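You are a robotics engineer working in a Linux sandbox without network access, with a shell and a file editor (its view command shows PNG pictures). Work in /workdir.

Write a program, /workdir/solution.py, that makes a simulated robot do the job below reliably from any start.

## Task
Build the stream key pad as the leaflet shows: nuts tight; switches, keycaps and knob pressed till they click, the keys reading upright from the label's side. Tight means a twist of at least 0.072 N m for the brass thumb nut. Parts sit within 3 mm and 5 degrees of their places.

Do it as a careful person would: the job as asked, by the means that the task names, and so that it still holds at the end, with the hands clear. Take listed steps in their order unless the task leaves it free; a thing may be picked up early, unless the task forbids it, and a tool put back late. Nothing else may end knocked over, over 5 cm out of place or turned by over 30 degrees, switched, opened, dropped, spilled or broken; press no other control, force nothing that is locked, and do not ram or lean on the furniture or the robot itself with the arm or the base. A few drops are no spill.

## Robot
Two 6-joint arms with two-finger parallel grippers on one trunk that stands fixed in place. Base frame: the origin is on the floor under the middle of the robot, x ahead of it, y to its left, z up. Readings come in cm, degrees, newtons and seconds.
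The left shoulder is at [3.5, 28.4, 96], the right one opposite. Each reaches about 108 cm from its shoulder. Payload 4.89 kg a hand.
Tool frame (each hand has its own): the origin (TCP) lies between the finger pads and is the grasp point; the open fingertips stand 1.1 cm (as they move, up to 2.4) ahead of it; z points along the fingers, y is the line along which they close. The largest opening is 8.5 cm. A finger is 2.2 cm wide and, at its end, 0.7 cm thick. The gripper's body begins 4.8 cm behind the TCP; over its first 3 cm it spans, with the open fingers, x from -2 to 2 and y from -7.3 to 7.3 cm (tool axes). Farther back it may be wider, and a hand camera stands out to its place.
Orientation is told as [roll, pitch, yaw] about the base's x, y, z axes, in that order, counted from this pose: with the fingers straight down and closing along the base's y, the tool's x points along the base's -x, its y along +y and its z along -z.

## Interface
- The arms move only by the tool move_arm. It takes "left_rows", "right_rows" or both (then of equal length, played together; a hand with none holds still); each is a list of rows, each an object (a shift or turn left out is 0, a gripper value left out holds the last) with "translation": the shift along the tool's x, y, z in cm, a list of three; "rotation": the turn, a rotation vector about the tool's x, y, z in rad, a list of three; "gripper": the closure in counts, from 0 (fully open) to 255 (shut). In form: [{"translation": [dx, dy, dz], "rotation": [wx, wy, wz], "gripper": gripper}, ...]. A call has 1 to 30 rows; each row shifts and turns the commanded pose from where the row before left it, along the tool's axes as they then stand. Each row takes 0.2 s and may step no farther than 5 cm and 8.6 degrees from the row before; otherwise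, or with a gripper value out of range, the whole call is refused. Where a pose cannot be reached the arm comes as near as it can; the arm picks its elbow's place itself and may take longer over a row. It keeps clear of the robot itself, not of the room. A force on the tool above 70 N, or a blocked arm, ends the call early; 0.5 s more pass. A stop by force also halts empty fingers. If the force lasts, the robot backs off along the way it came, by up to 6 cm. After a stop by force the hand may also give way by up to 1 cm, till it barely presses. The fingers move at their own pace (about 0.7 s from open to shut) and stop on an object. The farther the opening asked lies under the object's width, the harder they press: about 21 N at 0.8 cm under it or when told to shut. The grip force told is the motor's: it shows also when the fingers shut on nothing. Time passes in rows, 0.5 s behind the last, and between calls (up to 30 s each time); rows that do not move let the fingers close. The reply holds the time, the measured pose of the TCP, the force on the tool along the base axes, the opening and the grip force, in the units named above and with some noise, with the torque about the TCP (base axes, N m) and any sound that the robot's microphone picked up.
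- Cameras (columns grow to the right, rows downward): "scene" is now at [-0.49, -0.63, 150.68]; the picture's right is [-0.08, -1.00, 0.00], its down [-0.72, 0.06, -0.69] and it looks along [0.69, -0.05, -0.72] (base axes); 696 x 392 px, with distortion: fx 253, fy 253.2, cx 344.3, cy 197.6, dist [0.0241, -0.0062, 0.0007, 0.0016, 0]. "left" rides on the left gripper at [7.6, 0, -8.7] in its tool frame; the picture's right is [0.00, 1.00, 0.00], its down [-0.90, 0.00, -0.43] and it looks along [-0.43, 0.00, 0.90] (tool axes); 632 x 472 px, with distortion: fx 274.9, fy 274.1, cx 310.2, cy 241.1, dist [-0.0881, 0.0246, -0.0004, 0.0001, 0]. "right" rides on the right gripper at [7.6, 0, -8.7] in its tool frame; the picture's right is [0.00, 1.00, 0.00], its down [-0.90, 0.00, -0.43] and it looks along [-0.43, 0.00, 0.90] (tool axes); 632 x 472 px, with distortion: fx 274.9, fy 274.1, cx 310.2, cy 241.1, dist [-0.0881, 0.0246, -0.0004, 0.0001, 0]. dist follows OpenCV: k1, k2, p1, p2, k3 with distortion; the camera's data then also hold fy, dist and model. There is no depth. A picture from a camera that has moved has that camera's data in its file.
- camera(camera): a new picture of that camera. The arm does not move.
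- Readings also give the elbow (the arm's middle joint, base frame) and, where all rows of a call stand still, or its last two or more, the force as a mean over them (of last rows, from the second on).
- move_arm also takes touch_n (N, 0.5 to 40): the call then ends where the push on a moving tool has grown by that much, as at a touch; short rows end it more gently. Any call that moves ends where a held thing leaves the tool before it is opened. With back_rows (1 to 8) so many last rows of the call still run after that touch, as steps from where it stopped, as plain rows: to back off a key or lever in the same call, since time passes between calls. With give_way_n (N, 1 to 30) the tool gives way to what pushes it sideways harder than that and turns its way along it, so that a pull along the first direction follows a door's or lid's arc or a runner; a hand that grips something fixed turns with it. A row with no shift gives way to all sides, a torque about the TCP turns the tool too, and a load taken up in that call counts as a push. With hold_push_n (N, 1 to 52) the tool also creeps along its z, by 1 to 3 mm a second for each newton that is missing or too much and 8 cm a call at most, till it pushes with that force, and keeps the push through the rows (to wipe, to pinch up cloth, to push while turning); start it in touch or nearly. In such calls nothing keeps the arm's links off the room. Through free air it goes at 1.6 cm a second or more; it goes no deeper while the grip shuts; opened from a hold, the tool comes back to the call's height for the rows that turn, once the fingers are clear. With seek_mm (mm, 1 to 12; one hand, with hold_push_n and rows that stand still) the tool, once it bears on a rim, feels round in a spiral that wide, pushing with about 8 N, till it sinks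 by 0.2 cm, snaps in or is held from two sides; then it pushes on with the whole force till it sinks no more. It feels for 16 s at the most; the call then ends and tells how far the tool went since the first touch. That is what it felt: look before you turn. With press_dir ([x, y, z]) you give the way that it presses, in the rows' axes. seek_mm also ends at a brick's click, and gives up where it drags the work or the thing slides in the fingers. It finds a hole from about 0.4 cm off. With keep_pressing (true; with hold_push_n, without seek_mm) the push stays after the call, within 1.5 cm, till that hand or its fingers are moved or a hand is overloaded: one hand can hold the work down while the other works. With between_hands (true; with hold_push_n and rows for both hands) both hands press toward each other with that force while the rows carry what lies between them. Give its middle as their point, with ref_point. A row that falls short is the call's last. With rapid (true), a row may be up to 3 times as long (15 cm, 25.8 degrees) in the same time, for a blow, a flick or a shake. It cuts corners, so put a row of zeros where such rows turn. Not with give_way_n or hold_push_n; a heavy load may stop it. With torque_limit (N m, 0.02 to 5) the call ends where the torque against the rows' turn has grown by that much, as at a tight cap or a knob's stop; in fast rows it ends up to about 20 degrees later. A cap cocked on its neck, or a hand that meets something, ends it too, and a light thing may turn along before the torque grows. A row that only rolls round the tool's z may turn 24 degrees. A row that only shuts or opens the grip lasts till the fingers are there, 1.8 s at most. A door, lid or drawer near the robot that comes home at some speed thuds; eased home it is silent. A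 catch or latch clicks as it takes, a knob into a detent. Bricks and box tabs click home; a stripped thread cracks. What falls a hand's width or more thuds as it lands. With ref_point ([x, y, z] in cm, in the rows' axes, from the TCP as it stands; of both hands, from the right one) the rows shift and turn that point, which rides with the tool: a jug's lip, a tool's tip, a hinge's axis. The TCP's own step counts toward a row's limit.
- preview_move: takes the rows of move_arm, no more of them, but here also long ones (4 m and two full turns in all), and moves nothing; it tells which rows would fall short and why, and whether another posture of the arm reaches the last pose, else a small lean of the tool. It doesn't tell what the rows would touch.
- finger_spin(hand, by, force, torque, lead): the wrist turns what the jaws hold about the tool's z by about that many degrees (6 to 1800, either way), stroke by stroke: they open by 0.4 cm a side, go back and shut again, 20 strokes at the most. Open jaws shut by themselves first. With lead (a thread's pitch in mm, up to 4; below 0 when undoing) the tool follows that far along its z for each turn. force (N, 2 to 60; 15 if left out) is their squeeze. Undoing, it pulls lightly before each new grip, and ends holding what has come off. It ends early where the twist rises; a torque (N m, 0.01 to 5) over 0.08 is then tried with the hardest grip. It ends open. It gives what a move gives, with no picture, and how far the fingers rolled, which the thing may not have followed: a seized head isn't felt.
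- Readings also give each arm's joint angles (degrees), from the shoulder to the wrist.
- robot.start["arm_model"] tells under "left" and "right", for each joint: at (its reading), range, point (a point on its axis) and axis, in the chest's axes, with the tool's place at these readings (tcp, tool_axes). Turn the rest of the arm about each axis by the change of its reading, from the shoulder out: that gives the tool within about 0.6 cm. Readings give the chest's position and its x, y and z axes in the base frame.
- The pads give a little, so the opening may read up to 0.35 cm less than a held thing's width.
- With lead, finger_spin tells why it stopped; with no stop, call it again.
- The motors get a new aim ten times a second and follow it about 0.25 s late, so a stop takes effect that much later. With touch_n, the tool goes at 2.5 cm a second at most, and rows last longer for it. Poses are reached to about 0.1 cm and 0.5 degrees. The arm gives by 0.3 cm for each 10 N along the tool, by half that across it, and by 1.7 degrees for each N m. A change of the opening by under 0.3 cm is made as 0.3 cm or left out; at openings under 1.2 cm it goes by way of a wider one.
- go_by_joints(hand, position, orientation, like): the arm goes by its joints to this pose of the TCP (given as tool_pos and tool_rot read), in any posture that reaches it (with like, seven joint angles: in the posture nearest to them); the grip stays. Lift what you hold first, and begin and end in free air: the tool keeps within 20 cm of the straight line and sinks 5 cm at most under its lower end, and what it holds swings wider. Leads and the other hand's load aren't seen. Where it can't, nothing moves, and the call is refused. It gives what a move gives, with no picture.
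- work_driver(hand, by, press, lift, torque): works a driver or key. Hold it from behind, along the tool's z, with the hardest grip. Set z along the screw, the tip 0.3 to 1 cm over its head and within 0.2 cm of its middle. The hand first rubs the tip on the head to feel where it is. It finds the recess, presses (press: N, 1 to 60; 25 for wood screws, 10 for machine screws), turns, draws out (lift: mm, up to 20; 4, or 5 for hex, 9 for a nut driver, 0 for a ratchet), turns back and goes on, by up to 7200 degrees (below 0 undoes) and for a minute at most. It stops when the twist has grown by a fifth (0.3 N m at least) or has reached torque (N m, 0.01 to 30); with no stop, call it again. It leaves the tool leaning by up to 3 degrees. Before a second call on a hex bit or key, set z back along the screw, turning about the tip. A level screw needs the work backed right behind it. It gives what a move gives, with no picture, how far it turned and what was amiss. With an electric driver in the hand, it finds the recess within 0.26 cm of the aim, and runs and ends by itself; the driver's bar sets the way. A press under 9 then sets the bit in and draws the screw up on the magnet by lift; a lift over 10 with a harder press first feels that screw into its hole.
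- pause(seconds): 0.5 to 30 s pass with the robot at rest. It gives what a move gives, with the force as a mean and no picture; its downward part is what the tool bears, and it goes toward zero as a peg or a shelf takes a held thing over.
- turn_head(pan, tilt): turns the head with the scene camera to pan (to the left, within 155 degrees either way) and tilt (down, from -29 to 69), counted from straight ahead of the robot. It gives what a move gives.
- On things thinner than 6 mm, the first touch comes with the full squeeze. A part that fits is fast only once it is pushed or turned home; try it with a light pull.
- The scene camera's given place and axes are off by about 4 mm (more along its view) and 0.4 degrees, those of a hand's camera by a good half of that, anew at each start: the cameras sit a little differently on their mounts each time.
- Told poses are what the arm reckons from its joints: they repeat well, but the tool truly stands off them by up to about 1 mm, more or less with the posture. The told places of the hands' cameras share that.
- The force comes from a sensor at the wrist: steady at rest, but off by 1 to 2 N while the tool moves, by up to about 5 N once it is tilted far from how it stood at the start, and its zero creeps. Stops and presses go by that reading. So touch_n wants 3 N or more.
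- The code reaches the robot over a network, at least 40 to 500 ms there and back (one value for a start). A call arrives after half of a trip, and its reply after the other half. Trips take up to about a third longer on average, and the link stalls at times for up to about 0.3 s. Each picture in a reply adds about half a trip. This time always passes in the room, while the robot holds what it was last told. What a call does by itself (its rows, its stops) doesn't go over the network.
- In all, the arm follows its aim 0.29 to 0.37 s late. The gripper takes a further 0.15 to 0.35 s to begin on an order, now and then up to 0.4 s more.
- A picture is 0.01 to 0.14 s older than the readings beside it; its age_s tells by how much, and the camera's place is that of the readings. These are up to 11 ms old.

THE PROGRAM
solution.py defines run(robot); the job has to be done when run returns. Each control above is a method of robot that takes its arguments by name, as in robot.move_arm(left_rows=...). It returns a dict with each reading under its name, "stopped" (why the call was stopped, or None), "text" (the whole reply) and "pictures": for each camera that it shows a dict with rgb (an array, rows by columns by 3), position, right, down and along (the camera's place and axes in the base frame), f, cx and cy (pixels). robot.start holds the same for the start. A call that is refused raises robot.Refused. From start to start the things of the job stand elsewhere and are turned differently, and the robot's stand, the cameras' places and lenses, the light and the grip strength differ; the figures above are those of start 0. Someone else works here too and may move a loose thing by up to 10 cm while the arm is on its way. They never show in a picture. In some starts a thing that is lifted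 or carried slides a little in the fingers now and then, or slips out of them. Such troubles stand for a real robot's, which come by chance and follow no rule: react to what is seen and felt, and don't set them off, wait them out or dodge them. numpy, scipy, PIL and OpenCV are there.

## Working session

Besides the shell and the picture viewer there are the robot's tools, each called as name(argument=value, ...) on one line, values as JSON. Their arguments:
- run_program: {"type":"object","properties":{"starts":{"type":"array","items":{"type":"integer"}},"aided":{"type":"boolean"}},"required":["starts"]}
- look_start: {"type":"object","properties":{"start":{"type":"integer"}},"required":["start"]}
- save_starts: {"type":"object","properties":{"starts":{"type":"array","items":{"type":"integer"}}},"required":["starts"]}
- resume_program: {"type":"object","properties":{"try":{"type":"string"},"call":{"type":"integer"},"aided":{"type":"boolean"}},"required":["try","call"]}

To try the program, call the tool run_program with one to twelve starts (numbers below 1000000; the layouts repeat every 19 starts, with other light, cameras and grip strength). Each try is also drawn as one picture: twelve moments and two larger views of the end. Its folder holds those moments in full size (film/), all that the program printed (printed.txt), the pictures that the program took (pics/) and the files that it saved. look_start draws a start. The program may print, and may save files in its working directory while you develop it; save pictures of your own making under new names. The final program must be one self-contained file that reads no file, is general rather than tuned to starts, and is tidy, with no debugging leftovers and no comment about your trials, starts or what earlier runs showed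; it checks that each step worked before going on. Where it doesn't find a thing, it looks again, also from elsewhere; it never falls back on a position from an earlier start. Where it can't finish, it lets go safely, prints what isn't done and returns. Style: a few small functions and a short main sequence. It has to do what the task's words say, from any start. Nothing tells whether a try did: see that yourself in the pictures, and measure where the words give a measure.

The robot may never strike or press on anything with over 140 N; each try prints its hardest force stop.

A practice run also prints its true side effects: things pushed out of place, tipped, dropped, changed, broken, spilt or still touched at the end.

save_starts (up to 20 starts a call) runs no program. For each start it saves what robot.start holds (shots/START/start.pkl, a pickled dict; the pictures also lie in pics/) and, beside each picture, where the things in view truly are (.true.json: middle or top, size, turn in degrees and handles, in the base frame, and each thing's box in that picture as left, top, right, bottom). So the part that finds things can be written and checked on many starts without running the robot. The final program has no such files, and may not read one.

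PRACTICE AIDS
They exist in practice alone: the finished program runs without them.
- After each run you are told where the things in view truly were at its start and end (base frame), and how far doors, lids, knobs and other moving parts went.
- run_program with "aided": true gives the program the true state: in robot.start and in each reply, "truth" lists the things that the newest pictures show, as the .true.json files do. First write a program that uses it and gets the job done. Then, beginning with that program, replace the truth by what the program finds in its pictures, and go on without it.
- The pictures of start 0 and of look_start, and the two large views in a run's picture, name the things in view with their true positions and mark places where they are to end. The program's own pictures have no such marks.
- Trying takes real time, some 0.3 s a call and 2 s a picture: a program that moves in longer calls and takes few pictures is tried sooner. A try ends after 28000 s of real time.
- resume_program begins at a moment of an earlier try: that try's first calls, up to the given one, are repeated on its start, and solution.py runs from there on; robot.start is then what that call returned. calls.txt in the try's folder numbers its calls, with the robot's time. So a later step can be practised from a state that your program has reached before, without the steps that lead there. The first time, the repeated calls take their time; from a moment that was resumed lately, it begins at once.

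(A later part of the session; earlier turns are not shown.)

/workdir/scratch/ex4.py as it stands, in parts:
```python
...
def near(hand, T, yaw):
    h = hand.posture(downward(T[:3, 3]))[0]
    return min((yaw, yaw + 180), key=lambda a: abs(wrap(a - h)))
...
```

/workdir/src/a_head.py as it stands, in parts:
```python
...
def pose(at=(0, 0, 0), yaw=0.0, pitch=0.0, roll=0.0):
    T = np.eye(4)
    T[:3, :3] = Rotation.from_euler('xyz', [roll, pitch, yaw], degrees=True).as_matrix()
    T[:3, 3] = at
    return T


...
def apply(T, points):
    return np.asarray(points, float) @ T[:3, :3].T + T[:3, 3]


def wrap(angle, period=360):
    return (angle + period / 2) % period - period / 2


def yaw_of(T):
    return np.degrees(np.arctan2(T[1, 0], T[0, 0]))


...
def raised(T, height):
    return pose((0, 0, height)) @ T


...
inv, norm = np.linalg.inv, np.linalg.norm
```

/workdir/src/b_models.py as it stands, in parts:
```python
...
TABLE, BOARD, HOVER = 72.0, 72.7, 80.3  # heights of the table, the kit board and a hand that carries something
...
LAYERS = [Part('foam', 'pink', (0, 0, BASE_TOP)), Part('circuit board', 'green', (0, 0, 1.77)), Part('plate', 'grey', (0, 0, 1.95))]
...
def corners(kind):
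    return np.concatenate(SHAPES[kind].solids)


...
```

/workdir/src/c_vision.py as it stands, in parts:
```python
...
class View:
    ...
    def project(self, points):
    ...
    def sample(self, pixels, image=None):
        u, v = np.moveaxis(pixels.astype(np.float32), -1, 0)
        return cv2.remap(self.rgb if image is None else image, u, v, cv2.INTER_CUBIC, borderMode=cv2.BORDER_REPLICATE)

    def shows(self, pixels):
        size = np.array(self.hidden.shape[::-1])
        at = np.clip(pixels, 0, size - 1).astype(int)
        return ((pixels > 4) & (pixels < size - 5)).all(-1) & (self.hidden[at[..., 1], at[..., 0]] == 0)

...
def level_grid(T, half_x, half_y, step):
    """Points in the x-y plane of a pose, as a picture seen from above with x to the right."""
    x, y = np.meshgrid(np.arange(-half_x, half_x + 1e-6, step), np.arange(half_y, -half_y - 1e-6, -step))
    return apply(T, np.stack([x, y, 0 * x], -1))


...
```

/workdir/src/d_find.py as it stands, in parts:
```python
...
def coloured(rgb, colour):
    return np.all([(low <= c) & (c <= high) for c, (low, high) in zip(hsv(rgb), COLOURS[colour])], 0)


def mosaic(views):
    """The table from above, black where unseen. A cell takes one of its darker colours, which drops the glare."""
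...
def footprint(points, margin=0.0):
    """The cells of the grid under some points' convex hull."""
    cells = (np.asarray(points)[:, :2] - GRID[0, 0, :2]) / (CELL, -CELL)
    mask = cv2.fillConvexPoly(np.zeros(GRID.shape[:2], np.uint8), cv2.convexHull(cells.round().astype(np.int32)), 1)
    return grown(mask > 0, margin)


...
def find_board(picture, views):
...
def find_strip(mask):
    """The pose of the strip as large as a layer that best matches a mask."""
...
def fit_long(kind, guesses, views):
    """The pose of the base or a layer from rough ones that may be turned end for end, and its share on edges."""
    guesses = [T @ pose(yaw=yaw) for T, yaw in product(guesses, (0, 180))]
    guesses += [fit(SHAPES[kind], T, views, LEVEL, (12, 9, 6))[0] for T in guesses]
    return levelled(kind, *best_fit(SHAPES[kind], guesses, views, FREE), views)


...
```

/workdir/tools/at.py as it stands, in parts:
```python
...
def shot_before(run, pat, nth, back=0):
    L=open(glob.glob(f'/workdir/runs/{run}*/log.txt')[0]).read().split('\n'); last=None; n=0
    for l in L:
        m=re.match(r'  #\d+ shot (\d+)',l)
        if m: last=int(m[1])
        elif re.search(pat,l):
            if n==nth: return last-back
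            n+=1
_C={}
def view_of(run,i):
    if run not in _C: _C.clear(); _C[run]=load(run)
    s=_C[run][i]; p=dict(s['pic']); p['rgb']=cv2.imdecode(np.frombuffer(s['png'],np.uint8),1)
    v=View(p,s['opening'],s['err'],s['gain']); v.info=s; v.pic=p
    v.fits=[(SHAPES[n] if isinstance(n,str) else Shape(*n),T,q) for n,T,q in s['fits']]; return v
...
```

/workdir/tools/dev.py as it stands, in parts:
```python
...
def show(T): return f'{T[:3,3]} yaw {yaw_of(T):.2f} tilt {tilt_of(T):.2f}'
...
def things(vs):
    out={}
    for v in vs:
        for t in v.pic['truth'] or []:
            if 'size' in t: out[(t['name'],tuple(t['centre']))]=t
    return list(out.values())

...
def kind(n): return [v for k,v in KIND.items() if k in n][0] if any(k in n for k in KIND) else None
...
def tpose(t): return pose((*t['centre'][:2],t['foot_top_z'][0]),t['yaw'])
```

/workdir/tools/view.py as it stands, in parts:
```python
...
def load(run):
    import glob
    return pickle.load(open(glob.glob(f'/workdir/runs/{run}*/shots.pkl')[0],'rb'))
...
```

View /workdir/scratch/a.png

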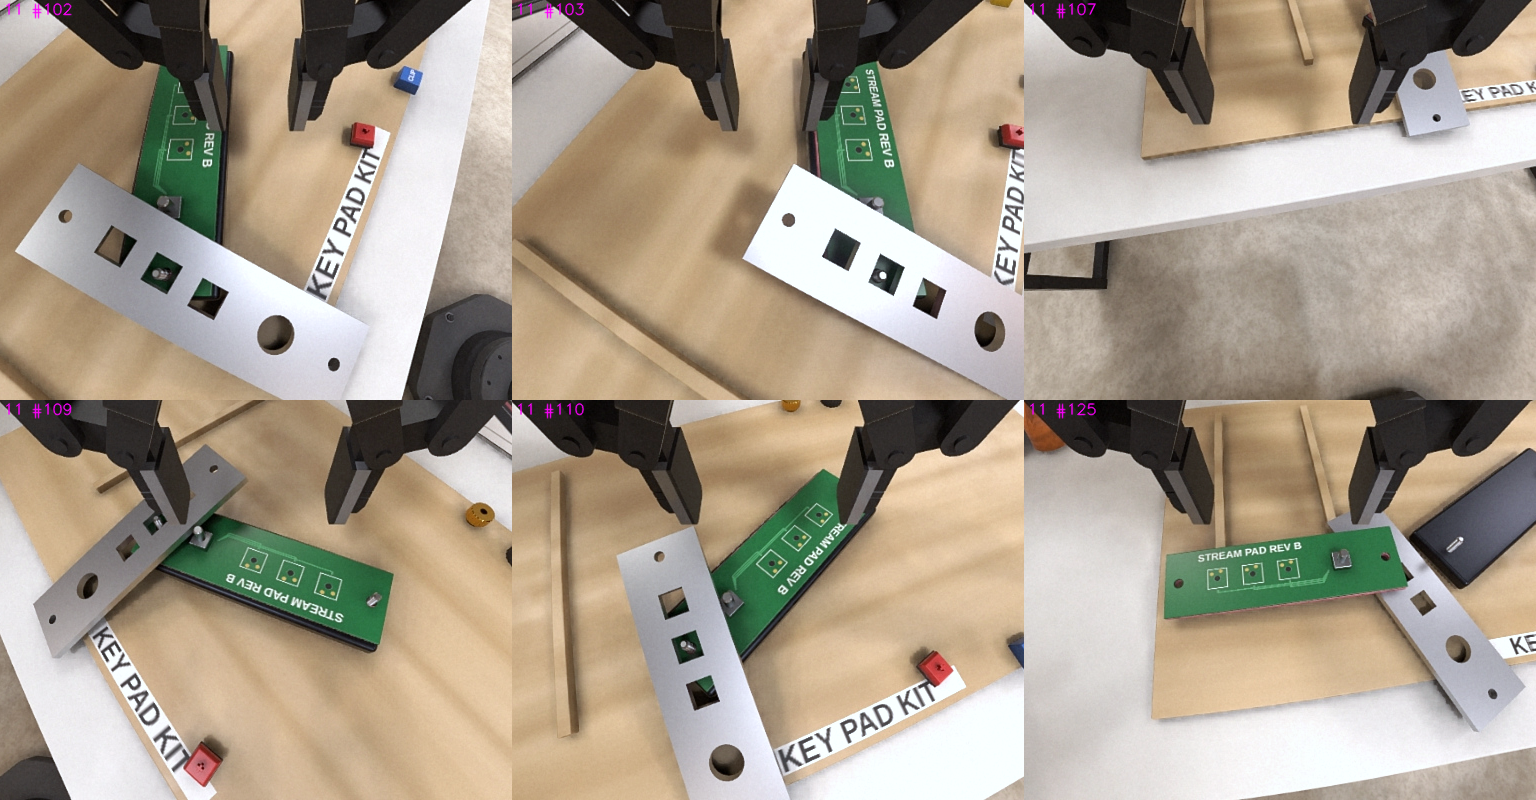

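```bash
cd /workdir && cat tools/dev.py tools/ed.py | head -80; cat src/c_vision.py
```

```text
import sys,glob,json,time; sys.path.insert(0,'/workdir/tools')
from view import *
for _f in sorted(glob.glob('/workdir/src/*.py')): exec(compile(open(_f).read(),_f,'exec'))
np.set_printoptions(precision=3,suppress=True,linewidth=170)
def draw(view, items, k=5, h=None, mask=False):
    uv=np.concatenate([view.project(apply(T,outline(s,T,view)[0])) for s,T in items])
    ok=view.shows(uv); H,W=view.rgb.shape[:2]
    if h=='all': lo=np.array([0,0]); hi=np.array([W,H])
    elif h: c=uv.mean(0).astype(int); lo=np.clip(c-h,0,[W-10,H-10]); hi=np.maximum(c+h,lo+10)
    else: lo=np.clip(uv.min(0).astype(int)-10,0,[W-10,H-10]); hi=np.maximum(uv.max(0).astype(int)+10,lo+10)
    rgb=view.rgb.clip(0,255).astype(np.uint8).copy()
    if mask: rgb[(view.hidden-cv2.erode(view.hidden,np.ones((3,3))))>0]=(255,0,255)
    im=up(rgb[lo[1]:hi[1],lo[0]:hi[0]],k)
    for u in (uv[ok]-lo+0.5)*k-0.5: cv2.circle(im,tuple(np.round(u).astype(int)),1 if k>2 else 0,(0,255,255),-1)
    return im[::-1,::-1]
def show(T): return f'{T[:3,3]} yaw {yaw_of(T):.2f} tilt {tilt_of(T):.2f}'
def views(run):
    out=[]
    for s in load(run):
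        p=dict(s['pic']); p['rgb']=cv2.imdecode(np.frombuffer(s['png'],np.uint8),1)
        v=View(p,s['opening'],s['err'],s.get('gain',1)); v.info=s; v.pic=p
        v.fits=[(SHAPES[n] if isinstance(n,str) else Shape(*n),T,q) for n,T,q in s['fits']]; out.append(v)
    return out
def shot(v,k=1,box=None,fits=True,last=None):
    rgb=v.rgb.clip(0,255).astype(np.uint8); x0,y0,x1,y1=box or (0,0,632,472); im=up(rgb[y0:y1,x0:x1],k) if k!=1 else rgb[y0:y1,x0:x1].copy()
    for s,T,q in (v.fits[-last:] if last else v.fits) if fits else []:
        uv=v.project(apply(T,outline(s,T,v)[0])); uv=uv[v.shows(uv)]
        for u in (uv-[x0,y0]+0.5)*k-0.5: cv2.circle(im,tuple(np.round(u).astype(int)),1 if k>2 else 0,(0,255,255),-1)
    return im[::-1,::-1]
import pickle,os
GAIN=pickle.load(open('/workdir/scratch/gain.pkl','rb')) if os.path.exists('/workdir/scratch/gain.pkl') else {}
def tagged(run, want=None):
    out={}
    for s in load(run):
        if 'tag' not in s or (want and not want(s['tag'])): continue
        p=dict(s['pic']); p['rgb']=cv2.imdecode(np.frombuffer(s['png'],np.uint8),1)
        v=View(p,s['opening'],s['err'],GAIN.get((run,s['side']),1)); v.info=s; v.pic=p; v.fits=[]; out.setdefault(s['tag'],[]).append(v)
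    return {k:(v if k in('cal','over') else v[-3:]) for k,v in out.items()}
RUNS=[d.split('/')[-1] for d in sorted(glob.glob('/workdir/runs/010_*'))]
def things(vs):
    out={}
    for v in vs:
        for t in v.pic['truth'] or []:
            if 'size' in t: out[(t['name'],tuple(t['centre']))]=t
    return list(out.values())

KIND={'nut':'nut','knob':'knob','keycap':'keycap','pad switch':'switch','foam':'foam','circuit':'circuit board','switch plate':'plate','base':'base'}
def kind(n): return [v for k,v in KIND.items() if k in n][0] if any(k in n for k in KIND) else None
def truth_for(tag,vs):
    name=tag if 'nut' not in tag else 'brass thumb nut'
    aim=np.mean([v.tool[:3,3]+v.tool[:3,2]*(73.3-v.tool[2,3])/v.tool[2,2] for v in vs],0)
    return min([t for t in things(vs) if t['name']==name],key=lambda t:norm(np.array(t['centre'])-aim)),aim
def tpose(t): return pose((*t['centre'][:2],t['foot_top_z'][0]),t['yaw'])
def sub(p,*pairs):
    s=open(p).read()
    for a,b in pairs:
        assert s.count(a)==1,(p,a,s.count(a))
        s=s.replace(a,b)
    open(p,'w').write(s)
def cut(p,a,b,new):
    s=open(p).read(); i=s.index(a); j=s.index(b,i) if b else len(s); open(p,'w').write(s[:i]+new+s[j:])


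# ---------------------------------------------------------------- pictures and model fitting

class View:
    """A picture of a hand's camera. `hidden` marks what the hand, or what it holds, covers."""

    def __init__(self, picture, opening, mount_error, gain):
        self.rgb = (picture['rgb'] * gain).astype(np.float32)
        self.focal = np.array([picture['f'], picture['fy']])
        self.centre = np.array([picture['cx'], picture['cy']])
        self.dist = np.array(picture['dist'], float)
        self.told = pose(picture['position'])
        self.told[:3, :3] = Rotation.from_matrix(np.c_[picture['right'], picture['down'], picture['along']]).as_matrix()
        self.tool = self.told @ inv(MOUNT)
        self.pose = self.told @ mount_error
        self.hidden = np.zeros(self.rgb.shape[:2], np.uint8)
        self.hidden = self.without(hand_solids(opening), self.tool).hidden

    def project(self, points):
        c = (np.asarray(points, float) - self.pose[:3, 3]) @ self.pose[:3, :3]
        x, y = np.moveaxis(c[..., :2] / np.maximum(c[..., 2:], 0.3), -1, 0)
        r = np.minimum(x * x + y * y, 3.0)
        k1, k2, p1, p2 = self.dist[:4]
        k = 1 + r * (k1 + r * k2)
        bent = [x * k + 2 * p1 * x * y + p2 * (r + 2 * x * x), y * k + p1 * (r + 2 * y * y) + 2 * p2 * x * y]
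        return np.stack(bent, -1) * self.focal + self.centre

    def rays(self, pixels):
        """Unit directions in the camera's own axes."""
        flat = (np.reshape(pixels, (-1, 1, 2)) - self.centre) / self.focal
        d = np.c_[cv2.undistortPoints(flat, np.eye(3), self.dist)[:, 0], np.ones(len(flat))]
        return d / norm(d, axis=1)[:, None]

    def on_level(self, pixels, z):
        d = self.rays(pixels) @ self.pose[:3, :3].T
        return self.pose[:3, 3] + d * (z - self.pose[2, 3]) / np.minimum(d[:, 2:], -1e-3)

    def sample(self, pixels, image=None):
        u, v = np.moveaxis(pixels.astype(np.float32), -1, 0)
        return cv2.remap(self.rgb if image is None else image, u, v, cv2.INTER_CUBIC, borderMode=cv2.BORDER_REPLICATE)

    def shows(self, pixels):
        size = np.array(self.hidden.shape[::-1])
        at = np.clip(pixels, 0, size - 1).astype(int)
        return ((pixels > 4) & (pixels < size - 5)).all(-1) & (self.hidden[at[..., 1], at[..., 0]] == 0)

    def without(self, solids, T):
        """This view with what some solids cover marked as hidden."""
        view = copy(self)
        view.hidden = self.hidden.copy()
        for solid in solids:
            hull = cv2.convexHull(self.project(apply(T, solid)).round().astype(np.int32))
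            cv2.fillConvexPoly(view.hidden, hull, 1)
            cv2.polylines(view.hidden, [hull], True, 1, 7)
        return view


def steady_view(views):
    """The last of some views, showing clearly only what is the same in all: the hand and what it holds."""
    view = copy(views[-1])
    view.rgb = np.median([v.rgb for v in views], 0)
    return view


def outline(shape, T, view):
    """Points along the edges of a shape that the view should show, and the edges' directions (part's frame)."""
    def flat(points):
        c = apply(inv(view.pose) @ T, points)
        return c[:, :2] / np.maximum(c[:, 2:], 0.3) * view.focal

    loops = [s[cv2.convexHull(flat(s).astype(np.float32), returnPoints=False).ravel()] for s in shape.solids] + list(shape.rims)
    levels = [(s[:, 2].min() + s[:, 2].max()) / 2 for s in (*shape.solids, *shape.rims)]
    eye = (inv(T) @ view.pose)[2, 3]
    points, directions = [], []
    for loop, level in zip(loops, levels):
        sides = np.roll(loop, -1, 0) - loop
        length = norm(flat(loop + sides) - flat(loop), axis=1)
        ends = np.r_[0, np.cumsum(length)]
        along = np.arange(1, ends[-1], max(2, ends[-1] / 120))
        i = np.searchsorted(ends, along) - 1
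        p = loop[i] + ((along - ends[i]) / length[i])[:, None] * sides[i]
        keep = (length[i] < 8) | (np.minimum(along - ends[i], ends[i + 1] - along) > 1.5)
        for cover, cover_level in zip(loops[:len(shape.solids)], levels):
            if (cover_level - level) * (eye - level) > 0:
                corners = flat(cover)
                d = np.roll(corners, -1, 0) - corners
                out = np.c_[d[:, 1], -d[:, 0]] / (norm(d, axis=1)[:, None] + 1e-9)
                keep &= ((flat(p)[:, None] - corners) * out).sum(2).max(1) > 0.3
        points.append(p[keep])
        directions.append(sides[i][keep] / norm(sides[i][keep], axis=1)[:, None])
    return np.concatenate(points), np.concatenate(directions)


def find_edges(shape, T, view, reach):
    """For each outline point in view: the nearest clear edge in the picture, its normal and its weight."""
    points, directions = outline(shape, T, view)
    seen = view.shows(view.project(apply(T, points)))
    points, directions = points[seen], directions[seen]
    if not len(points):
        return points, np.zeros((0, 2)), np.zeros((0, 2)), np.zeros(0)
    pixels = view.project(apply(T, points))
    along = view.project(apply(T, points + 0.01 * directions)) - pixels
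    along /= norm(along, axis=1)[:, None] + 1e-12
    normal = along[:, ::-1] * [1, -1]
    steps = np.arange(-reach - 1, reach + 1.01, 0.5)
    line = pixels[:, None] + steps[:, None] * normal[:, None]
    colour = sum(view.sample(line + a * along[:, None]) for a in (-1, 0, 1)) / 3
    slope = norm(colour[:, 2:] - colour[:, :-2], axis=2)
    before, here, after, steps = slope[:, :-2], slope[:, 1:-1], slope[:, 2:], steps[2:-2]
    score = (here >= before) * (here > after) * np.sqrt(here) * np.exp(-(steps / reach) ** 2)
    best = np.arange(len(points)), score.argmax(1)
    shift = steps[best[1]] + 0.25 * np.clip((before - after) / np.minimum(before + after - 2 * here, -1e-6), -1, 1)[best]
    weight = (score[best] > 0) * np.clip((here[best] - 4) / 12, 0, 1)
    return points, pixels + shift[:, None] * normal, normal, weight


FIXED = 1e-5
FREE = (0.5, 0.5, 0.5, 0.2, 0.2, 0.2)
LEVEL = (1, 1, 0.3, FIXED, FIXED, 0.2)
PLANAR = (1, 1, FIXED, FIXED, FIXED, 0.2)


def fit(shape, T, views, slack, reaches=(6, 4, 3, 2, 1.5)):
    """Moves a pose, within `slack` (cm and rad, part's axes), onto the pictures' edges.

    Returns it with the share of the outline that lies on an edge."""
    first, stiffness, share = T, 1 / np.square(slack), 0.0
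    for reach in reaches:
        edges = [(view, *find_edges(shape, T, view, reach)) for view in views]
        weight = np.concatenate([e[4] for e in edges])
        if len(weight) < 12:
            return T, 0.0

        def misses(at):
            return np.concatenate([((v.project(apply(at, p)) - found) * n).sum(1) for v, p, found, n, _ in edges])

        miss = misses(T)
        J = np.stack([misses(T @ twist(d)) - miss for d in 1e-4 * np.eye(6)], 1) / 1e-4
        step, drift = np.zeros(6), untwist(inv(first) @ T)
        for width in (reach, reach / 2, reach / 3, reach / 4):
            w = weight / (1 + ((miss + J @ step) / width) ** 2)
            step = -np.linalg.solve((J.T * w) @ J + np.diag(stiffness), (J.T * w) @ miss + stiffness * drift)
        T = T @ twist(step)
        share = np.mean(weight / (1 + (miss + J @ step) ** 2))
    return T, share


def best_fit(shape, guesses, *how):
    return max((fit(shape, T, *how) for T in guesses), key=lambda found: found[1])


def level_grid(T, half_x, half_y, step):
    """Points in the x-y plane of a pose, as a picture seen from above with x to the right."""
    x, y = np.meshgrid(np.arange(-half_x, half_x + 1e-6, step), np.arange(half_y, -half_y - 1e-6, -step))
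    return apply(T, np.stack([x, y, 0 * x], -1))


def landmarks(view, middle):
    """Small features around a place: where they seem to lie, their rays and their looks."""
    grid = level_grid(pose(middle), 15, 15, 0.06)
    pixels = view.project(grid)
    grey = cv2.cvtColor(view.sample(pixels).clip(0, 255).astype(np.uint8), cv2.COLOR_RGB2GRAY)
    mask = cv2.erode(view.shows(pixels).astype(np.uint8), np.ones((15, 15)))
    sift = cv2.SIFT_create(600, contrastThreshold=0.015, enable_precise_upscale=True)
    spots = [cv2.KeyPoint(*k.pt, k.size, 0, 0, k.octave) for k in sift.detect(grey, mask) if k.size < 12]
    spots, looks = sift.compute(grey, list({k.pt: k for k in spots}.values()))
    if not spots:
        raise Failed('the camera shows nothing to calibrate on')
    places = grid[0, 0] + np.array([(k.pt[0], -k.pt[1], 0) for k in spots]) * 0.06
    return places, view.rays(view.project(places)), looks


def solve_mount(views, middle):
    """How the camera sits off its told place, from features that several views share."""
    marks, pairs = [landmarks(view, middle) for view in views], []
    for i, (places, rays, looks) in enumerate(marks):
        for j, (other_places, other_rays, other_looks) in enumerate(marks[:i]):
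            unlike = cdist(looks, other_looks) + 1e3 * (cdist(places, other_places) > 1.5)
            pairs += [(i, j, rays[a], other_rays[b]) for a, b in enumerate(unlike.argmin(1))
                      if unlike[a, b] < 200 and unlike[:, b].argmin() == a]
    if len(pairs) < 40:
        raise Failed('too few features to calibrate the camera')
    i, j, a, b = map(np.array, zip(*pairs))
    spread = np.array([0.25] * 3 + [0.005] * 3)

    def misses(error):
        cameras = np.array([view.told @ twist(error) for view in views])
        one, two = (np.einsum('nij,nj->ni', cameras[k, :3, :3], d) for k, d in ((i, a), (j, b)))
        across = np.cross(cameras[i, :3, 3] - cameras[j, :3, 3], two)
        return np.r_[(one * across).sum(1) / norm(across, axis=1) / 0.0015, error / spread]

    error = np.zeros(6)
    for scale in (8, 3, 1):
        error = least_squares(misses, error, loss='cauchy', f_scale=scale, x_scale=spread).x
    return twist(error)


def align_fingers(views, mount_error):
    """Shifts a camera's mount error so that the open fingers appear where they are."""
    view = steady_view(views)
    view.hidden, view.pose = 0 * view.hidden, view.told @ mount_error
    T, share = fit(Shape([], [FINGER, FINGER * (1, -1, 1)]), view.tool, [view], (0.5, 0.5, 0.5, FIXED, FIXED, FIXED))
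    if share < 0.6:
        raise Failed('the fingers do not show clearly')
    return inv(T @ MOUNT) @ view.pose


WOOD = (178, 155, 124)


def white_balance(views, middle):
    """The gains that give the kit board's wood its known colour, and so turn the white table grey at 200."""
    pixels = [view.project(level_grid(pose(middle), 7, 10, 0.3)) for view in views]
    return WOOD / np.median(np.concatenate([v.sample(p)[v.shows(p)] for v, p in zip(views, pixels)]), 0)
```

```bash
cd /workdir && cat > scratch/t70.py <<'EOF'
exec(open('/workdir/tools/at.py').read())
out=[]
for d in sorted(glob.glob('/workdir/runs/0'+sys.argv[1]+'_start*')):
    run=d.split('/')[-1]; S=load(run); _C.clear(); _C[run]=S
    high=[i for i,s in enumerate(S) if s['opening']>8 and s['pic']['position'][2]>102]
    groups=[]
    for i in high:
        if groups and len(groups[-1])<10 and i-groups[-1][-1]<10: groups[-1].append(i)
        else: groups.append([i])
    for g in groups:
        if len(g)!=10: continue
        vs=[view_of(run,i) for i in g]; pic=mosaic(vs); board=find_board(pic,vs)
        for part in LAYERS:
            tr=[t for t in things(vs) if kind(t['name'])==part.kind]
            if not tr: continue
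            tr=tr[-1]
            mask=coloured(pic,part.colour)*np.where(footprint(apply(board,corners('kit board'))),1,0.6); res=[]
            for k in range(3 if part.kind=='plate' else 1):
                T0=find_strip(mask); T,q=fit_long(part.kind,[raised(T0,BOARD+h-T0[2,3]) for h in (0.5,1.5,2.8)],vs)
                res.append(f"{norm(T[:2,3]-tr['centre'][:2]):5.1f} q{q:.2f}"); mask[footprint(apply(T0,corners(part.kind)),1)]=0
                if norm(T[:2,3]-tr['centre'][:2])<1 and k==0 and q>0.6: break
            print(run[-3:],g[0],part.kind,np.round(tr['centre'],1),' | '.join(res),flush=True)
EOF
(python3 scratch/t70.py 19 > scratch/o19.txt 2>&1 &  python3 scratch/t70.py 20 > scratch/o20.txt 2>&1; wait); cat scratch/o19.txt scratch/o20.txt | awk '{print}' | grep -E 'plate' | grep '|' ; echo; cat scratch/o19.txt scratch/o20.txt | grep -v plate | grep -vE ' 0\.[0-9] q' ; wc -l scratch/o19.txt scratch/o20.txt
```

```text
Still running in the background as job /tmp/bash_jobs.1000/00894320a429 (pid 8702).
```

```bash
cat /tmp/bash_jobs.1000/00894320a429/stdout | head -120
```

```text
105 87 plate [77.7 -9.7 74.3]  42.4 q0.45 |   0.2 q0.52 |  26.9 q0.29
t99 8 plate [73.5  9.5 73.7]   0.2 q0.41 |  43.4 q0.44 |  48.7 q0.23
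t99 37 plate [73.5  9.5 73.7]   0.3 q0.37 |  43.2 q0.26 |  43.3 q0.43
t99 68 plate [73.5  9.5 73.7]   1.8 q0.35 |  43.5 q0.41 |  48.6 q0.25
t99 93 plate [72.7  1.9 74.1]   0.3 q0.50 |  42.8 q0.25 |  54.3 q0.44
102 96 plate [69.9 22.6 73.6]   0.2 q0.51 |  41.7 q0.23 |  53.8 q0.29
103 8 plate [70.2 23.6 73.7]   0.1 q0.59 |  29.0 q0.27 |  36.2 q0.47
103 33 plate [70.2 23.6 73.7]   0.1 q0.57 |  26.0 q0.19 |  36.9 q0.31
103 58 plate [70.2 23.6 73.7]   0.1 q0.56 |  26.4 q0.22 |  38.0 q0.30
103 83 plate [73.8  4.6 74.2]   0.2 q0.46 |  21.0 q0.23 |  26.4 q0.49
109 96 plate [74.2 11.  74.4]  20.9 q0.40 |  36.5 q0.25 |  18.8 q0.26
110 8 plate [69.  24.4 73.7]   0.1 q0.56 |  24.0 q0.17 |  36.6 q0.26
110 37 plate [69.  24.4 73.7]   0.1 q0.55 |  11.6 q0.37 |  23.9 q0.19
110 68 plate [69.  24.4 73.7]   0.1 q0.56 |  11.7 q0.38 |  24.0 q0.19
110 92 plate [69.  24.4 73.7]   0.1 q0.59 |  12.2 q0.36 |  23.9 q0.18
111 92 plate [71.5  6.6 74.8]  16.6 q0.51 |   9.3 q0.40 |  26.0 q0.31
111 114 plate [70.4 10.2 73.4]   0.1 q0.52 |  12.3 q0.46 |  28.7 q0.28
111 128 plate [70.4 10.2 73.4]  12.4 q0.49 |   0.0 q0.57 |  46.3 q0.22
111 142 plate [70.4 10.2 73.4]   0.0 q0.49 |  27.5 q0.29 |  12.1 q0.49
111 156 plate [70.4 10.2 73.4]   0.1 q0.49 |  12.6 q0.52 |  27.8 q0.31
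111 170 plate [70.4 10.2 73.4]   0.1 q0.56 |  12.0 q0.50 |  28.7 q0.28
111 198 plate [70.4 10.2 73.4]   0.1 q0.47 |  27.4 q0.29 |  13.2 q0.49
111 212 plate [70.4 10.2 73.4]   0.1 q0.51 |  13.0 q0.45 |  27.1 q0.31
111 226 plate [70.4 10.2 73.4]   0.1 q0.56 |  12.1 q0.51 |  28.9 q0.27
112 8 plate [73.2 28.  73.7]   0.1 q0.58 |  11.0 q0.51 |  37.4 q0.45
113 124 plate [76.   5.  74.5]   0.2 q0.59 |  23.3 q0.48 |  28.0 q0.22
t96 8 plate [73.5 24.5 73.7]   0.2 q0.54 |  11.5 q0.41 |  42.3 q0.42
t96 37 plate [73.5 24.5 73.7]   0.2 q0.54 |  11.2 q0.43 |  43.3 q0.44
t96 62 plate [73.5 24.5 73.7]   0.2 q0.54 |  11.3 q0.42 |  42.6 q0.45
t96 87 plate [74.6 21.6 73.7]   0.2 q0.54 |  12.8 q0.40 |  40.6 q0.44
t98 136 plate [78.2 -7.6 74.5]  19.8 q0.25 |  38.1 q0.35 |  25.6 q0.48
t98 156 plate [78.2 -7.6 74.5]  27.3 q0.44 |  21.1 q0.23 |  39.5 q0.31
t98 176 plate [78.2 -7.6 74.5]  20.1 q0.24 |  28.5 q0.41 |  38.0 q0.31

100 37 circuit board [76.1 20.  74.4]   2.5 q0.36
100 87 foam [72.9  2.7 74.3]  32.3 q0.39
101 146 foam [73.7  1.8 74.3]  40.6 q0.40
104 83 foam [75.6 -3.  74.3]  30.2 q0.42
105 87 foam [75.5 -7.3 74.3]  12.7 q0.15
t95 113 foam [73.2 -2.  74.3]  31.4 q0.45
t97 65 foam [75.   3.  74.3]   1.1 q0.58
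t97 102 foam [75.2  3.  74.3]  37.7 q0.47
t97 102 circuit board [75.2  2.9 75.4]   1.1 q0.49
t99 93 foam [75.4 -6.8 74.3]  34.2 q0.39
102 71 foam [72.  -3.1 74.3]   1.5 q0.40
102 96 foam [72.  -3.1 74.3]  15.9 q0.25
103 83 foam [72.4  7.7 74.3]  40.3 q0.39
106 258 foam [79.1 -9.4 74.3]  30.7 q0.20
106 273 circuit board [79.1 -9.3 75.4]   8.9 q0.24
107 83 foam [79.7 -5.7 74.3]  18.8 q0.16
107 106 foam [79.7 -5.7 74.3]  35.6 q0.38
108 71 foam [76.8 -5.5 74.3]  43.5 q0.35
108 86 foam [76.9 -5.6 74.3]  34.8 q0.44
108 106 foam [76.9 -5.5 74.3]  34.6 q0.38
109 96 foam [72.   9.  74.3]  34.0 q0.49
110 92 foam [73.5  4.1 74.3]  40.7 q0.27
110 117 foam [73.6  4.2 74.3]  38.5 q0.37
111 92 foam [77.1  0.2 74.3]  37.2 q0.45
111 114 foam [73.5 19.5 74. ]  43.1 q0.50
111 128 foam [73.5 19.5 74. ]  39.7 q0.54
111 142 foam [73.5 19.5 74. ]  45.2 q0.50
111 156 foam [73.5 19.6 74. ]  41.1 q0.55
111 170 foam [73.5 19.5 74. ]  40.1 q0.51
111 184 foam [73.5 19.5 74. ]  40.7 q0.54
111 198 foam [73.6 19.5 74. ]  46.4 q0.47
111 212 foam [73.5 19.5 74. ]  40.4 q0.57
111 226 foam [73.5 19.5 74. ]  44.8 q0.45
111 240 foam [73.5 19.5 74. ]  40.4 q0.54
112 124 foam [78.4  7.6 74.3]  34.7 q0.46
113 124 foam [76.8 -2.6 74.3]   8.4 q0.22
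t96 37 circuit board [81.5 24.5 74.4]   3.8 q0.31
t96 87 foam [75.6  7.2 74.3]  35.9 q0.44
t98 136 foam [75.7 -5.9 74.3]  37.7 q0.46
t98 156 foam [75.7 -5.9 74.3]  38.9 q0.37
t98 176 foam [75.7 -5.9 74.3]  38.4 q0.42
t98 214 foam [75.8 -6.  74.3]  39.0 q0.43
t98 231 foam [75.8 -6.  74.3]  37.1 q0.39
  132 scratch/o19.txt
  228 scratch/o20.txt
  360 total
```

```bash
cd /workdir && grep -nE 'DROP|long|grasp|slide|pad|track|TROUBLE' runs/020_start98/log.txt | cut -c1-200 | tail -32; echo; grep -nE 'DROP|long|grasp|slide|pad|TROUBLE' runs/020_start109/log.txt | cut -c1-200 | tail -12; echo;  grep -nE 'DROP|long|grasp|slide|pad|TROUBLE' runs/020_start106/log.txt | cut -c1-200 | head -50
```

```text
442:grasp plate left [73.43, 14.59, 73.4] y-89.8 t0.0 cost 1.06 open 6.20 turn 0 [0.0, 0.0, 2.1, -0.0, -0.0, 0.0]
450:DROP plate [0.09, 2.21, -0.02, 0.1, -0.3, -0.03]
452:TROUBLE practice drop of the plate
490:  long plate [97.26, -9.04, 73.53] y-90.3 t20.8 0.22
497:  long plate [75.53, -5.75, 73.59] y-121.4 t0.0 0.41
498:TROUBLE the plate is not where it was seen
539:  long plate [62.44, 13.78, 71.96] y90.3 t17.8 0.41
548:  long plate [75.53, -5.76, 73.6] y-121.5 t0.0 0.41
549:TROUBLE the plate is not where it was seen
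588:  long plate [97.21, -10.38, 73.0] y-89.9 t0.0 0.18
595:  long plate [77.97, -7.63, 74.49] y-121.4 t42.1 0.80
596:slide plate [77.97, -7.63, 74.49] y-121.4 t42.1 cost 14.87 [4.27, -2.61, 0.0] [75.26, -5.97, 77.16] y-121.4 t180.0
609:  long plate [79.87, -8.82, 73.7] y-121.5 t18.4 0.83
610:slide plate [79.87, -8.82, 73.7] y-121.5 t18.4 cost 17.72 [4.26, -2.61, 0.0] [75.6, -8.55, 77.16] y-121.5 t180.0
623:  long plate [79.88, -8.85, 73.67] y-121.4 t18.2 0.81
624:slide plate [79.88, -8.85, 73.67] y-121.4 t18.2 cost 17.79 [4.27, -2.61, 0.0] [77.7, -5.16, 77.16] y-121.4 t180.0
637:  long plate [79.87, -8.83, 73.65] y-121.5 t18.0 0.81
638:slide plate [79.87, -8.83, 73.65] y-121.5 t18.0 cost 20.96 [4.27, -2.61, 0.0] [78.73, -3.44, 77.16] y-121.5 t180.0
651:  long plate [79.89, -8.84, 73.64] y-121.4 t18.1 0.84
652:slide plate [79.89, -8.84, 73.64] y-121.4 t18.1 cost 22.39 [4.27, -2.61, 0.0] [76.66, -6.86, 77.16] y-121.4 t180.0
665:  long plate [79.93, -8.87, 73.65] y-121.5 t17.8 0.84
666:slide plate [79.93, -8.87, 73.65] y-121.5 t17.8 cost 26.62 [-2.92, -4.78, -0.0] [85.2, -0.25, 75.43] y-121.5 t180.0
679:  long plate [77.67, -13.24, 72.87] y-121.2 t0.0 0.87
680:grasp plate right [77.67, -13.24, 72.87] y-121.2 t0.0 cost 5.17 open 6.20 turn None [5.0, 0.0, 2.1, 0.0, 0.0, 180.01]
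693:TROUBLE the plate cannot be taken the right way
734:  long plate [73.45, 14.82, 73.41] y-89.6 t0.0 0.93
735:grasp plate left [73.45, 14.82, 73.41] y-89.6 t0.0 cost 4.07 open 6.20 turn 0 [-1.5, 0.0, 2.1, -0.0, -0.0, -0.0]
742:TROUBLE the plate has slipped out of the fingers
782:  long plate [73.42, 14.84, 73.39] y-89.3 t0.0 0.90
783:grasp plate left [73.42, 14.84, 73.39] y-89.3 t0.0 cost 4.33 open 6.20 turn 0 [3.0, 0.0, 2.1, -0.0, -0.0, 0.0]
794:track [-0.18, -0.07, -0.07, -0.0, 0.0, 0.13] 0.74 z 72.63
809:track [0.03, 0.01, -0.13, -0.0, 0.0, -0.06] 0.87 z 72.57

320:grasp plate left [68.53, 29.38, 73.5] y-90.3 t0.0 cost 0.64 open 6.20 turn 0 [-0.0, 0.0, 2.1, -0.0, -0.0, -0.0]
328:DROP plate [0.04, 2.6, -0.02, -0.3, -0.3, 0.16]
330:TROUBLE practice drop of the plate
369:  long plate [57.5, 23.37, 72.15] y-90.3 t14.1 0.39
376:  long plate [74.11, 10.82, 74.19] y-45.4 t39.1 0.90
377:slide plate [74.11, 10.82, 74.19] y-45.4 t39.1 cost 13.77 [3.56, 3.51, 0.0] [71.78, 8.52, 77.16] y134.6 t180.0
390:  long plate [75.41, 12.12, 73.5] y-45.4 t18.7 0.90
391:slide plate [75.41, 12.12, 73.5] y-45.4 t18.7 cost 26.56 [-3.93, 3.99, 0.0] [82.5, 4.92, 75.26] y134.6 t180.0
404:  long plate [72.37, 16.05, 72.71] y-46.0 t0.0 0.90
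405:grasp plate left [72.37, 16.05, 72.71] y-46.0 t0.0 cost 6.28 open 6.20 turn None [-5.0, 0.0, 2.1, -0.0, -0.0, -0.0]
424:  long plate [68.54, 29.4, 73.5] y-90.2 t0.0 0.89
425:grasp plate left [68.54, 29.4, 73.5] y-90.2 t0.0 cost 4.02 open 6.20 turn 0 [-1.5, -0.0, 2.1, -0.0, -0.0, 0.0]

66:pad [88.13, -14.07, 72.71] y136.0 t0.0 0.86
67:move pad to [77.44, -9.3, 72.7] y60.0 t0.0
68:grasp base right [88.13, -14.07, 72.71] y136.0 t0.0 cost 0.34 open 6.95 turn 180 [0.0, -0.0, 2.46, 0.0, -0.0, 180.01]
89:pad [77.49, -9.25, 72.67] y-119.7 t0.0 0.89
98:  long foam [93.3, 10.98, 73.47] y89.4 t0.0 0.81
99:grasp foam left [93.3, 10.98, 73.47] y89.4 t0.0 cost 5.91 open 5.56 turn 0 [0.33, 0.0, 2.08, 15.69, -0.0, 179.33]
107:DROP foam [0.01, 3.65, 0.03, -0.31, 0.0, -0.03]
109:TROUBLE practice drop of the foam
147:  long foam [73.96, -7.52, 73.71] y60.2 t23.1 0.92
148:slide foam [73.96, -7.52, 73.71] y60.2 t23.1 cost 13.34 [-4.34, 2.48, 0.0] [77.16, -9.35, 76.63] y-119.8 t180.0
161:  long foam [72.76, -6.82, 72.75] y60.4 t0.0 0.93
162:slide foam [72.76, -6.82, 72.75] y60.4 t0.0 cost 14.69 [2.77, 4.87, 0.0] [67.77, -15.6, 75.23] y-119.6 t180.0
175:  long foam [75.22, -2.55, 72.73] y60.4 t0.0 0.75
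184:pad [77.47, -9.25, 72.71] y-119.7 t0.0 0.85
185:move pad to [78.94, -9.34, 72.7] y60.0 t0.0
186:grasp base right [77.47, -9.25, 72.71] y-119.7 t0.0 cost 1.90 open 6.95 turn 180 [0.0, 0.0, 2.46, 0.0, 0.0, 180.01]
207:pad [78.95, -9.35, 72.7] y-120.1 t0.0 0.87
214:  long foam [75.24, -2.55, 72.73] y60.4 t0.0 0.72
215:grasp foam right [75.24, -2.55, 72.73] y60.4 t0.0 cost 13.09 open 5.16 turn 180 [3.0, 0.0, 2.11, -0.0, -0.0, -0.0]
219:TROUBLE something is in the way of the foam
261:  long foam [75.22, -2.54, 72.76] y-119.5 t0.0 0.73
270:pad [79.09, -9.42, 72.69] y-121.7 t0.0 0.84
271:move pad to [78.96, -9.33, 72.7] y60.0 t0.0
272:grasp base right [79.09, -9.42, 72.69] y-121.7 t0.0 cost 2.01 open 6.95 turn 180 [0.0, 0.0, 2.46, 0.0, -0.0, 180.01]
293:pad [78.95, -9.32, 72.67] y-119.7 t0.0 0.87
300:  long foam [75.24, -2.55, 72.74] y-119.6 t0.0 0.72
301:grasp foam right [75.24, -2.55, 72.74] y-119.6 t0.0 cost 20.50 open 5.16 turn 0 [0.0, 0.0, 2.11, 0.0, 0.0, 180.01]
305:TROUBLE something is in the way of the foam
347:  long foam [75.23, -2.55, 72.77] y60.5 t0.0 0.74
356:pad [79.06, -9.39, 72.7] y-120.6 t0.0 0.85
357:move pad to [78.98, -9.32, 72.7] y60.0 t0.0
358:grasp base right [79.06, -9.39, 72.7] y-120.6 t0.0 cost 5.61 open 6.95 turn 180 [-1.5, 0.0, 2.46, 0.0, -0.0, 180.01]
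379:pad [79.01, -9.3, 72.7] y-120.0 t0.0 0.85
386:  long foam [75.24, -2.55, 72.74] y-119.6 t0.0 0.73
387:grasp foam right [75.24, -2.55, 72.74] y-119.6 t0.0 cost 16.60 open 5.16 turn 0 [-1.5, 0.0, 2.11, 0.0, 0.0, 180.01]
391:TROUBLE something is in the way of the foam
433:  long foam [75.24, -2.55, 72.76] y-119.5 t0.0 0.72
442:pad [79.12, -9.36, 72.71] y-121.0 t0.0 0.85
443:move pad to [78.92, -9.36, 72.7] y60.0 t0.0
444:grasp base right [79.12, -9.36, 72.71] y-121.0 t0.0 cost 6.90 open 6.95 turn 180 [3.0, 0.0, 2.46, 0.0, 0.0, 180.01]
465:pad [78.91, -9.45, 72.69] y-120.0 t0.0 0.85
472:  long foam [75.22, -2.55, 72.74] y60.4 t0.0 0.73
473:grasp foam right [75.22, -2.55, 72.74] y60.4 t0.0 cost 16.98 open 5.16 turn 180 [-1.5, 0.0, 2.11, -0.0, -0.0, 0.0]
477:TROUBLE something is in the way of the foam
519:  long foam [75.24, -2.54, 72.75] y-119.6 t0.0 0.72
528:pad [79.07, -9.53, 72.71] y-121.0 t0.0 0.87
529:move pad to [78.92, -9.34, 72.7] y60.0 t0.0
530:grasp base right [79.07, -9.53, 72.71] y-121.0 t0.0 cost 7.88 open 6.95 turn 180 [0.0, 0.0, 2.46, 0.0, 0.0, 180.01]
551:pad [78.88, -9.34, 72.71] y-120.0 t0.0 0.86
558:  long foam [75.22, -2.55, 72.74] y60.5 t0.0 0.74
```

```bash
cd /workdir && cp -r src scratch/src_v5 && cat > scratch/t71.py <<'EOF'
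exec(open('/workdir/tools/at.py').read())
def search2(part, near, views, yaws, n, gens, keep=60, spread=(2.5, 2.5, 1, 8, 5, 45), shrink=0.65):
    inside, around = (level_grid(pose((0, 0, 0.2)), x, y, 1).reshape(-1, 3) for x, y in ((8, 2), (9, 3)))
    around = around[(np.abs(around[:, :2]) > (8.5, 2.5)).any(1)]
    masks = [cv2.GaussianBlur(2 * coloured(view.rgb, part.colour).astype(np.float32) - 1, (0, 0), 3) for view in views]
    def score(poses):
        R, total = Rotation.from_euler('ZYX', poses[:, 3:], degrees=True).as_matrix(), 0
        for view, mask in zip(views, masks):
            pixels = [view.project(points @ R.transpose(0, 2, 1) + poses[:, None, :3]) for points in (inside, around)]
            own, other = ((view.sample(p, mask) * view.shows(p)).mean(1) for p in pixels)
            ray = view.pose[:3, 3] - poses[:, :3]
            total += (own - other) * np.minimum(0.35, np.abs((R[:, :, 2] * ray).sum(1)) / norm(ray, axis=1))
        return total
    random, spread = np.random.default_rng(0), np.array(spread)
    poses = np.array([[*near[:2, 3], BOARD + 1.5, yaw_of(near)+y, 0, 0] for y in yaws])
    for scale in shrink ** np.arange(gens):
        poses = np.r_[poses, random.choice(poses, n) + scale * spread * random.normal(size=(n, 6))]
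        s=score(poses); poses = poses[np.argsort(-s)[:keep]]
    return pose(poses[0, :3], *poses[0, 3:5], wrap(poses[0, 5], 180)), s.max()
def colour_share(part,T,views):
    pixels = [view.project(level_grid(T @ pose((0,0,0.3)), 8, 2, 0.3)) for view in views]
    return [coloured(view.sample(p), part.colour)[view.shows(p)].mean() for view, p in zip(views, pixels)]
cases=[('020_start111',r'long plate .77.04',0),('020_start98',r'long plate .75.53',0),('020_start98',r'long plate .75.53',1),('020_start98',r'long plate .77.97',0),('020_start109',r'long plate .74.11',0)]
for run,pat,n in cases:
    i=shot_before(run,pat,n); vs=[view_of(run,k) for k in (i-2,i-1,i)]; part=LAYERS[2]
    tr=[t for t in things(vs) if kind(t['name'])=='plate'][-1]; b=[t for t in things(vs) if kind(t['name'])=='base'][-1]; near=tpose(b)
    print(run,'truth',tr['centre'],tr['yaw'],'pad',b['centre'],b['yaw'])
    for name,kw in (('old',dict(yaws=[0],n=2000,gens=8)),('yaws',dict(yaws=range(0,180,15),n=2000,gens=8)),('wide',dict(yaws=[0,0,0,0,0]+list(range(0,180,15)),n=4000,gens=10,keep=100,spread=(3.5,3.5,1,10,6,45),shrink=0.7))):
        t=time.time(); T0,s=search2(part,near,vs,**kw); T,q=fit_long('plate',[T0],vs); T2,q2=fit_long('plate',[near],vs)
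        print('  ',name,show(T0),f'{s:.2f} ->',show(T),f'q{q:.2f}',np.round(colour_share(part,T,vs),2),f'{time.time()-t:.1f}s near: q{q2:.2f}',np.round(colour_share(part,T2,vs),2))
EOF
python3 scratch/t71.py
```

```text
020_start111 truth [71.5, 6.6, 74.8] -179.0 pad [77.1, 0.3, 74.2] 118.0
   old [64.808  9.661 74.224] yaw 129.77 tilt 2.57 0.40 -> [64.869  9.744 73.613] yaw -50.68 tilt 0.00 q0.21 [0.76 0.7  0.84] 1.7s near: q0.65 [0.14 0.24 0.25]
   yaws [71.69   6.465 75.124] yaw -177.30 tilt 9.58 1.15 -> [71.554  6.545 74.623] yaw -179.53 tilt 15.91 q0.87 [0.9  0.85 0.9 ] 1.7s near: q0.65 [0.14 0.24 0.25]
   wide [71.578  6.596 74.836] yaw -178.19 tilt 14.43 1.22 -> [71.554  6.545 74.623] yaw -179.53 tilt 15.91 q0.87 [0.9  0.85 0.9 ] 3.2s near: q0.65 [0.14 0.24 0.25]
020_start98 truth [78.2, -7.6, 74.5] -121.0 pad [75.7, -6.0, 74.2] -121.0
   old [77.513 -8.317 72.65 ] yaw -123.50 tilt 30.14 0.79 -> [77.671 -7.906 72.862] yaw -120.96 tilt 29.09 q0.26 [0.37 0.21 0.88] 1.7s near: q0.42 [0.03 0.01 0.32]
   yaws [77.508 -8.39  72.719] yaw 56.22 tilt 30.12 0.80 -> [77.69  -8.037 73.049] yaw -122.55 tilt 28.83 q0.25 [0.37 0.2  0.88] 1.6s near: q0.42 [0.03 0.01 0.32]
   wide [77.532 -8.372 72.644] yaw -123.86 tilt 31.02 0.80 -> [77.713 -7.897 73.061] yaw 58.74 tilt 31.00 q0.26 [0.38 0.21 0.88] 3.1s near: q0.42 [0.03 0.01 0.32]
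020_start98 truth [78.2, -7.6, 74.5] -121.0 pad [75.7, -6.0, 74.2] -121.0
   old [77.566 -8.451 72.764] yaw -122.94 tilt 31.12 0.78 -> [77.712 -8.054 73.066] yaw 57.70 tilt 29.18 q0.24 [0.88 0.19 0.37] 1.7s near: q0.42 [0.31 0.02 0.03]
   yaws [77.111 -9.016 72.214] yaw -122.34 tilt 29.52 0.79 -> [77.146 -8.771 72.557] yaw 59.33 tilt 28.87 q0.24 [0.83 0.2  0.38] 1.7s near: q0.42 [0.31 0.02 0.03]
   wide [77.074 -9.065 72.304] yaw -122.41 tilt 30.73 0.79 -> [77.175 -8.753 72.478] yaw 59.66 tilt 29.75 q0.25 [0.83 0.21 0.39] 3.0s near: q0.42 [0.31 0.02 0.03]
020_start98 truth [78.2, -7.6, 74.5] -121.0 pad [75.7, -6.0, 74.2] -121.0
   old [77.126 -9.007 72.37 ] yaw -122.58 tilt 31.53 0.81 -> [77.111 -8.987 72.267] yaw -121.05 tilt 32.46 q0.26 [0.41 0.29 0.82] 1.6s near: q0.46 [0.04 0.1  0.33]
   yaws [77.924 -7.788 73.835] yaw -121.95 tilt 38.54 0.83 -> [77.974 -7.628 74.49 ] yaw -121.42 tilt 42.02 q0.80 [0.23 0.12 0.86] 1.6s near: q0.46 [0.04 0.1  0.33]
   wide [77.921 -7.775 73.884] yaw -121.98 tilt 38.78 0.83 -> [77.974 -7.628 74.49 ] yaw -121.42 tilt 42.02 q0.80 [0.23 0.12 0.86] 3.0s near: q0.46 [0.04 0.1  0.33]
020_start109 truth [74.2, 11.0, 74.4] -45.0 pad [72.0, 9.0, 74.2] -45.0
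   old [74.251 10.76  73.816] yaw -45.26 tilt 34.13 1.01 -> [74.111 10.82  74.187] yaw -45.37 tilt 39.05 q0.90 [0.85 0.43 0.23] 1.7s near: q0.51 [0.26 0.03 0.04]
   yaws [74.297 10.7   73.885] yaw -45.40 tilt 34.85 1.01 -> [74.111 10.82  74.187] yaw -45.37 tilt 39.05 q0.90 [0.85 0.43 0.23] 1.9s near: q0.51 [0.26 0.03 0.04]
   wide [74.269 10.759 73.722] yaw -45.11 tilt 34.88 1.02 -> [74.111 10.82  74.187] yaw -45.37 tilt 39.05 q0.90 [0.85 0.43 0.23] 3.2s near: q0.51 [0.26 0.03 0.04]
```

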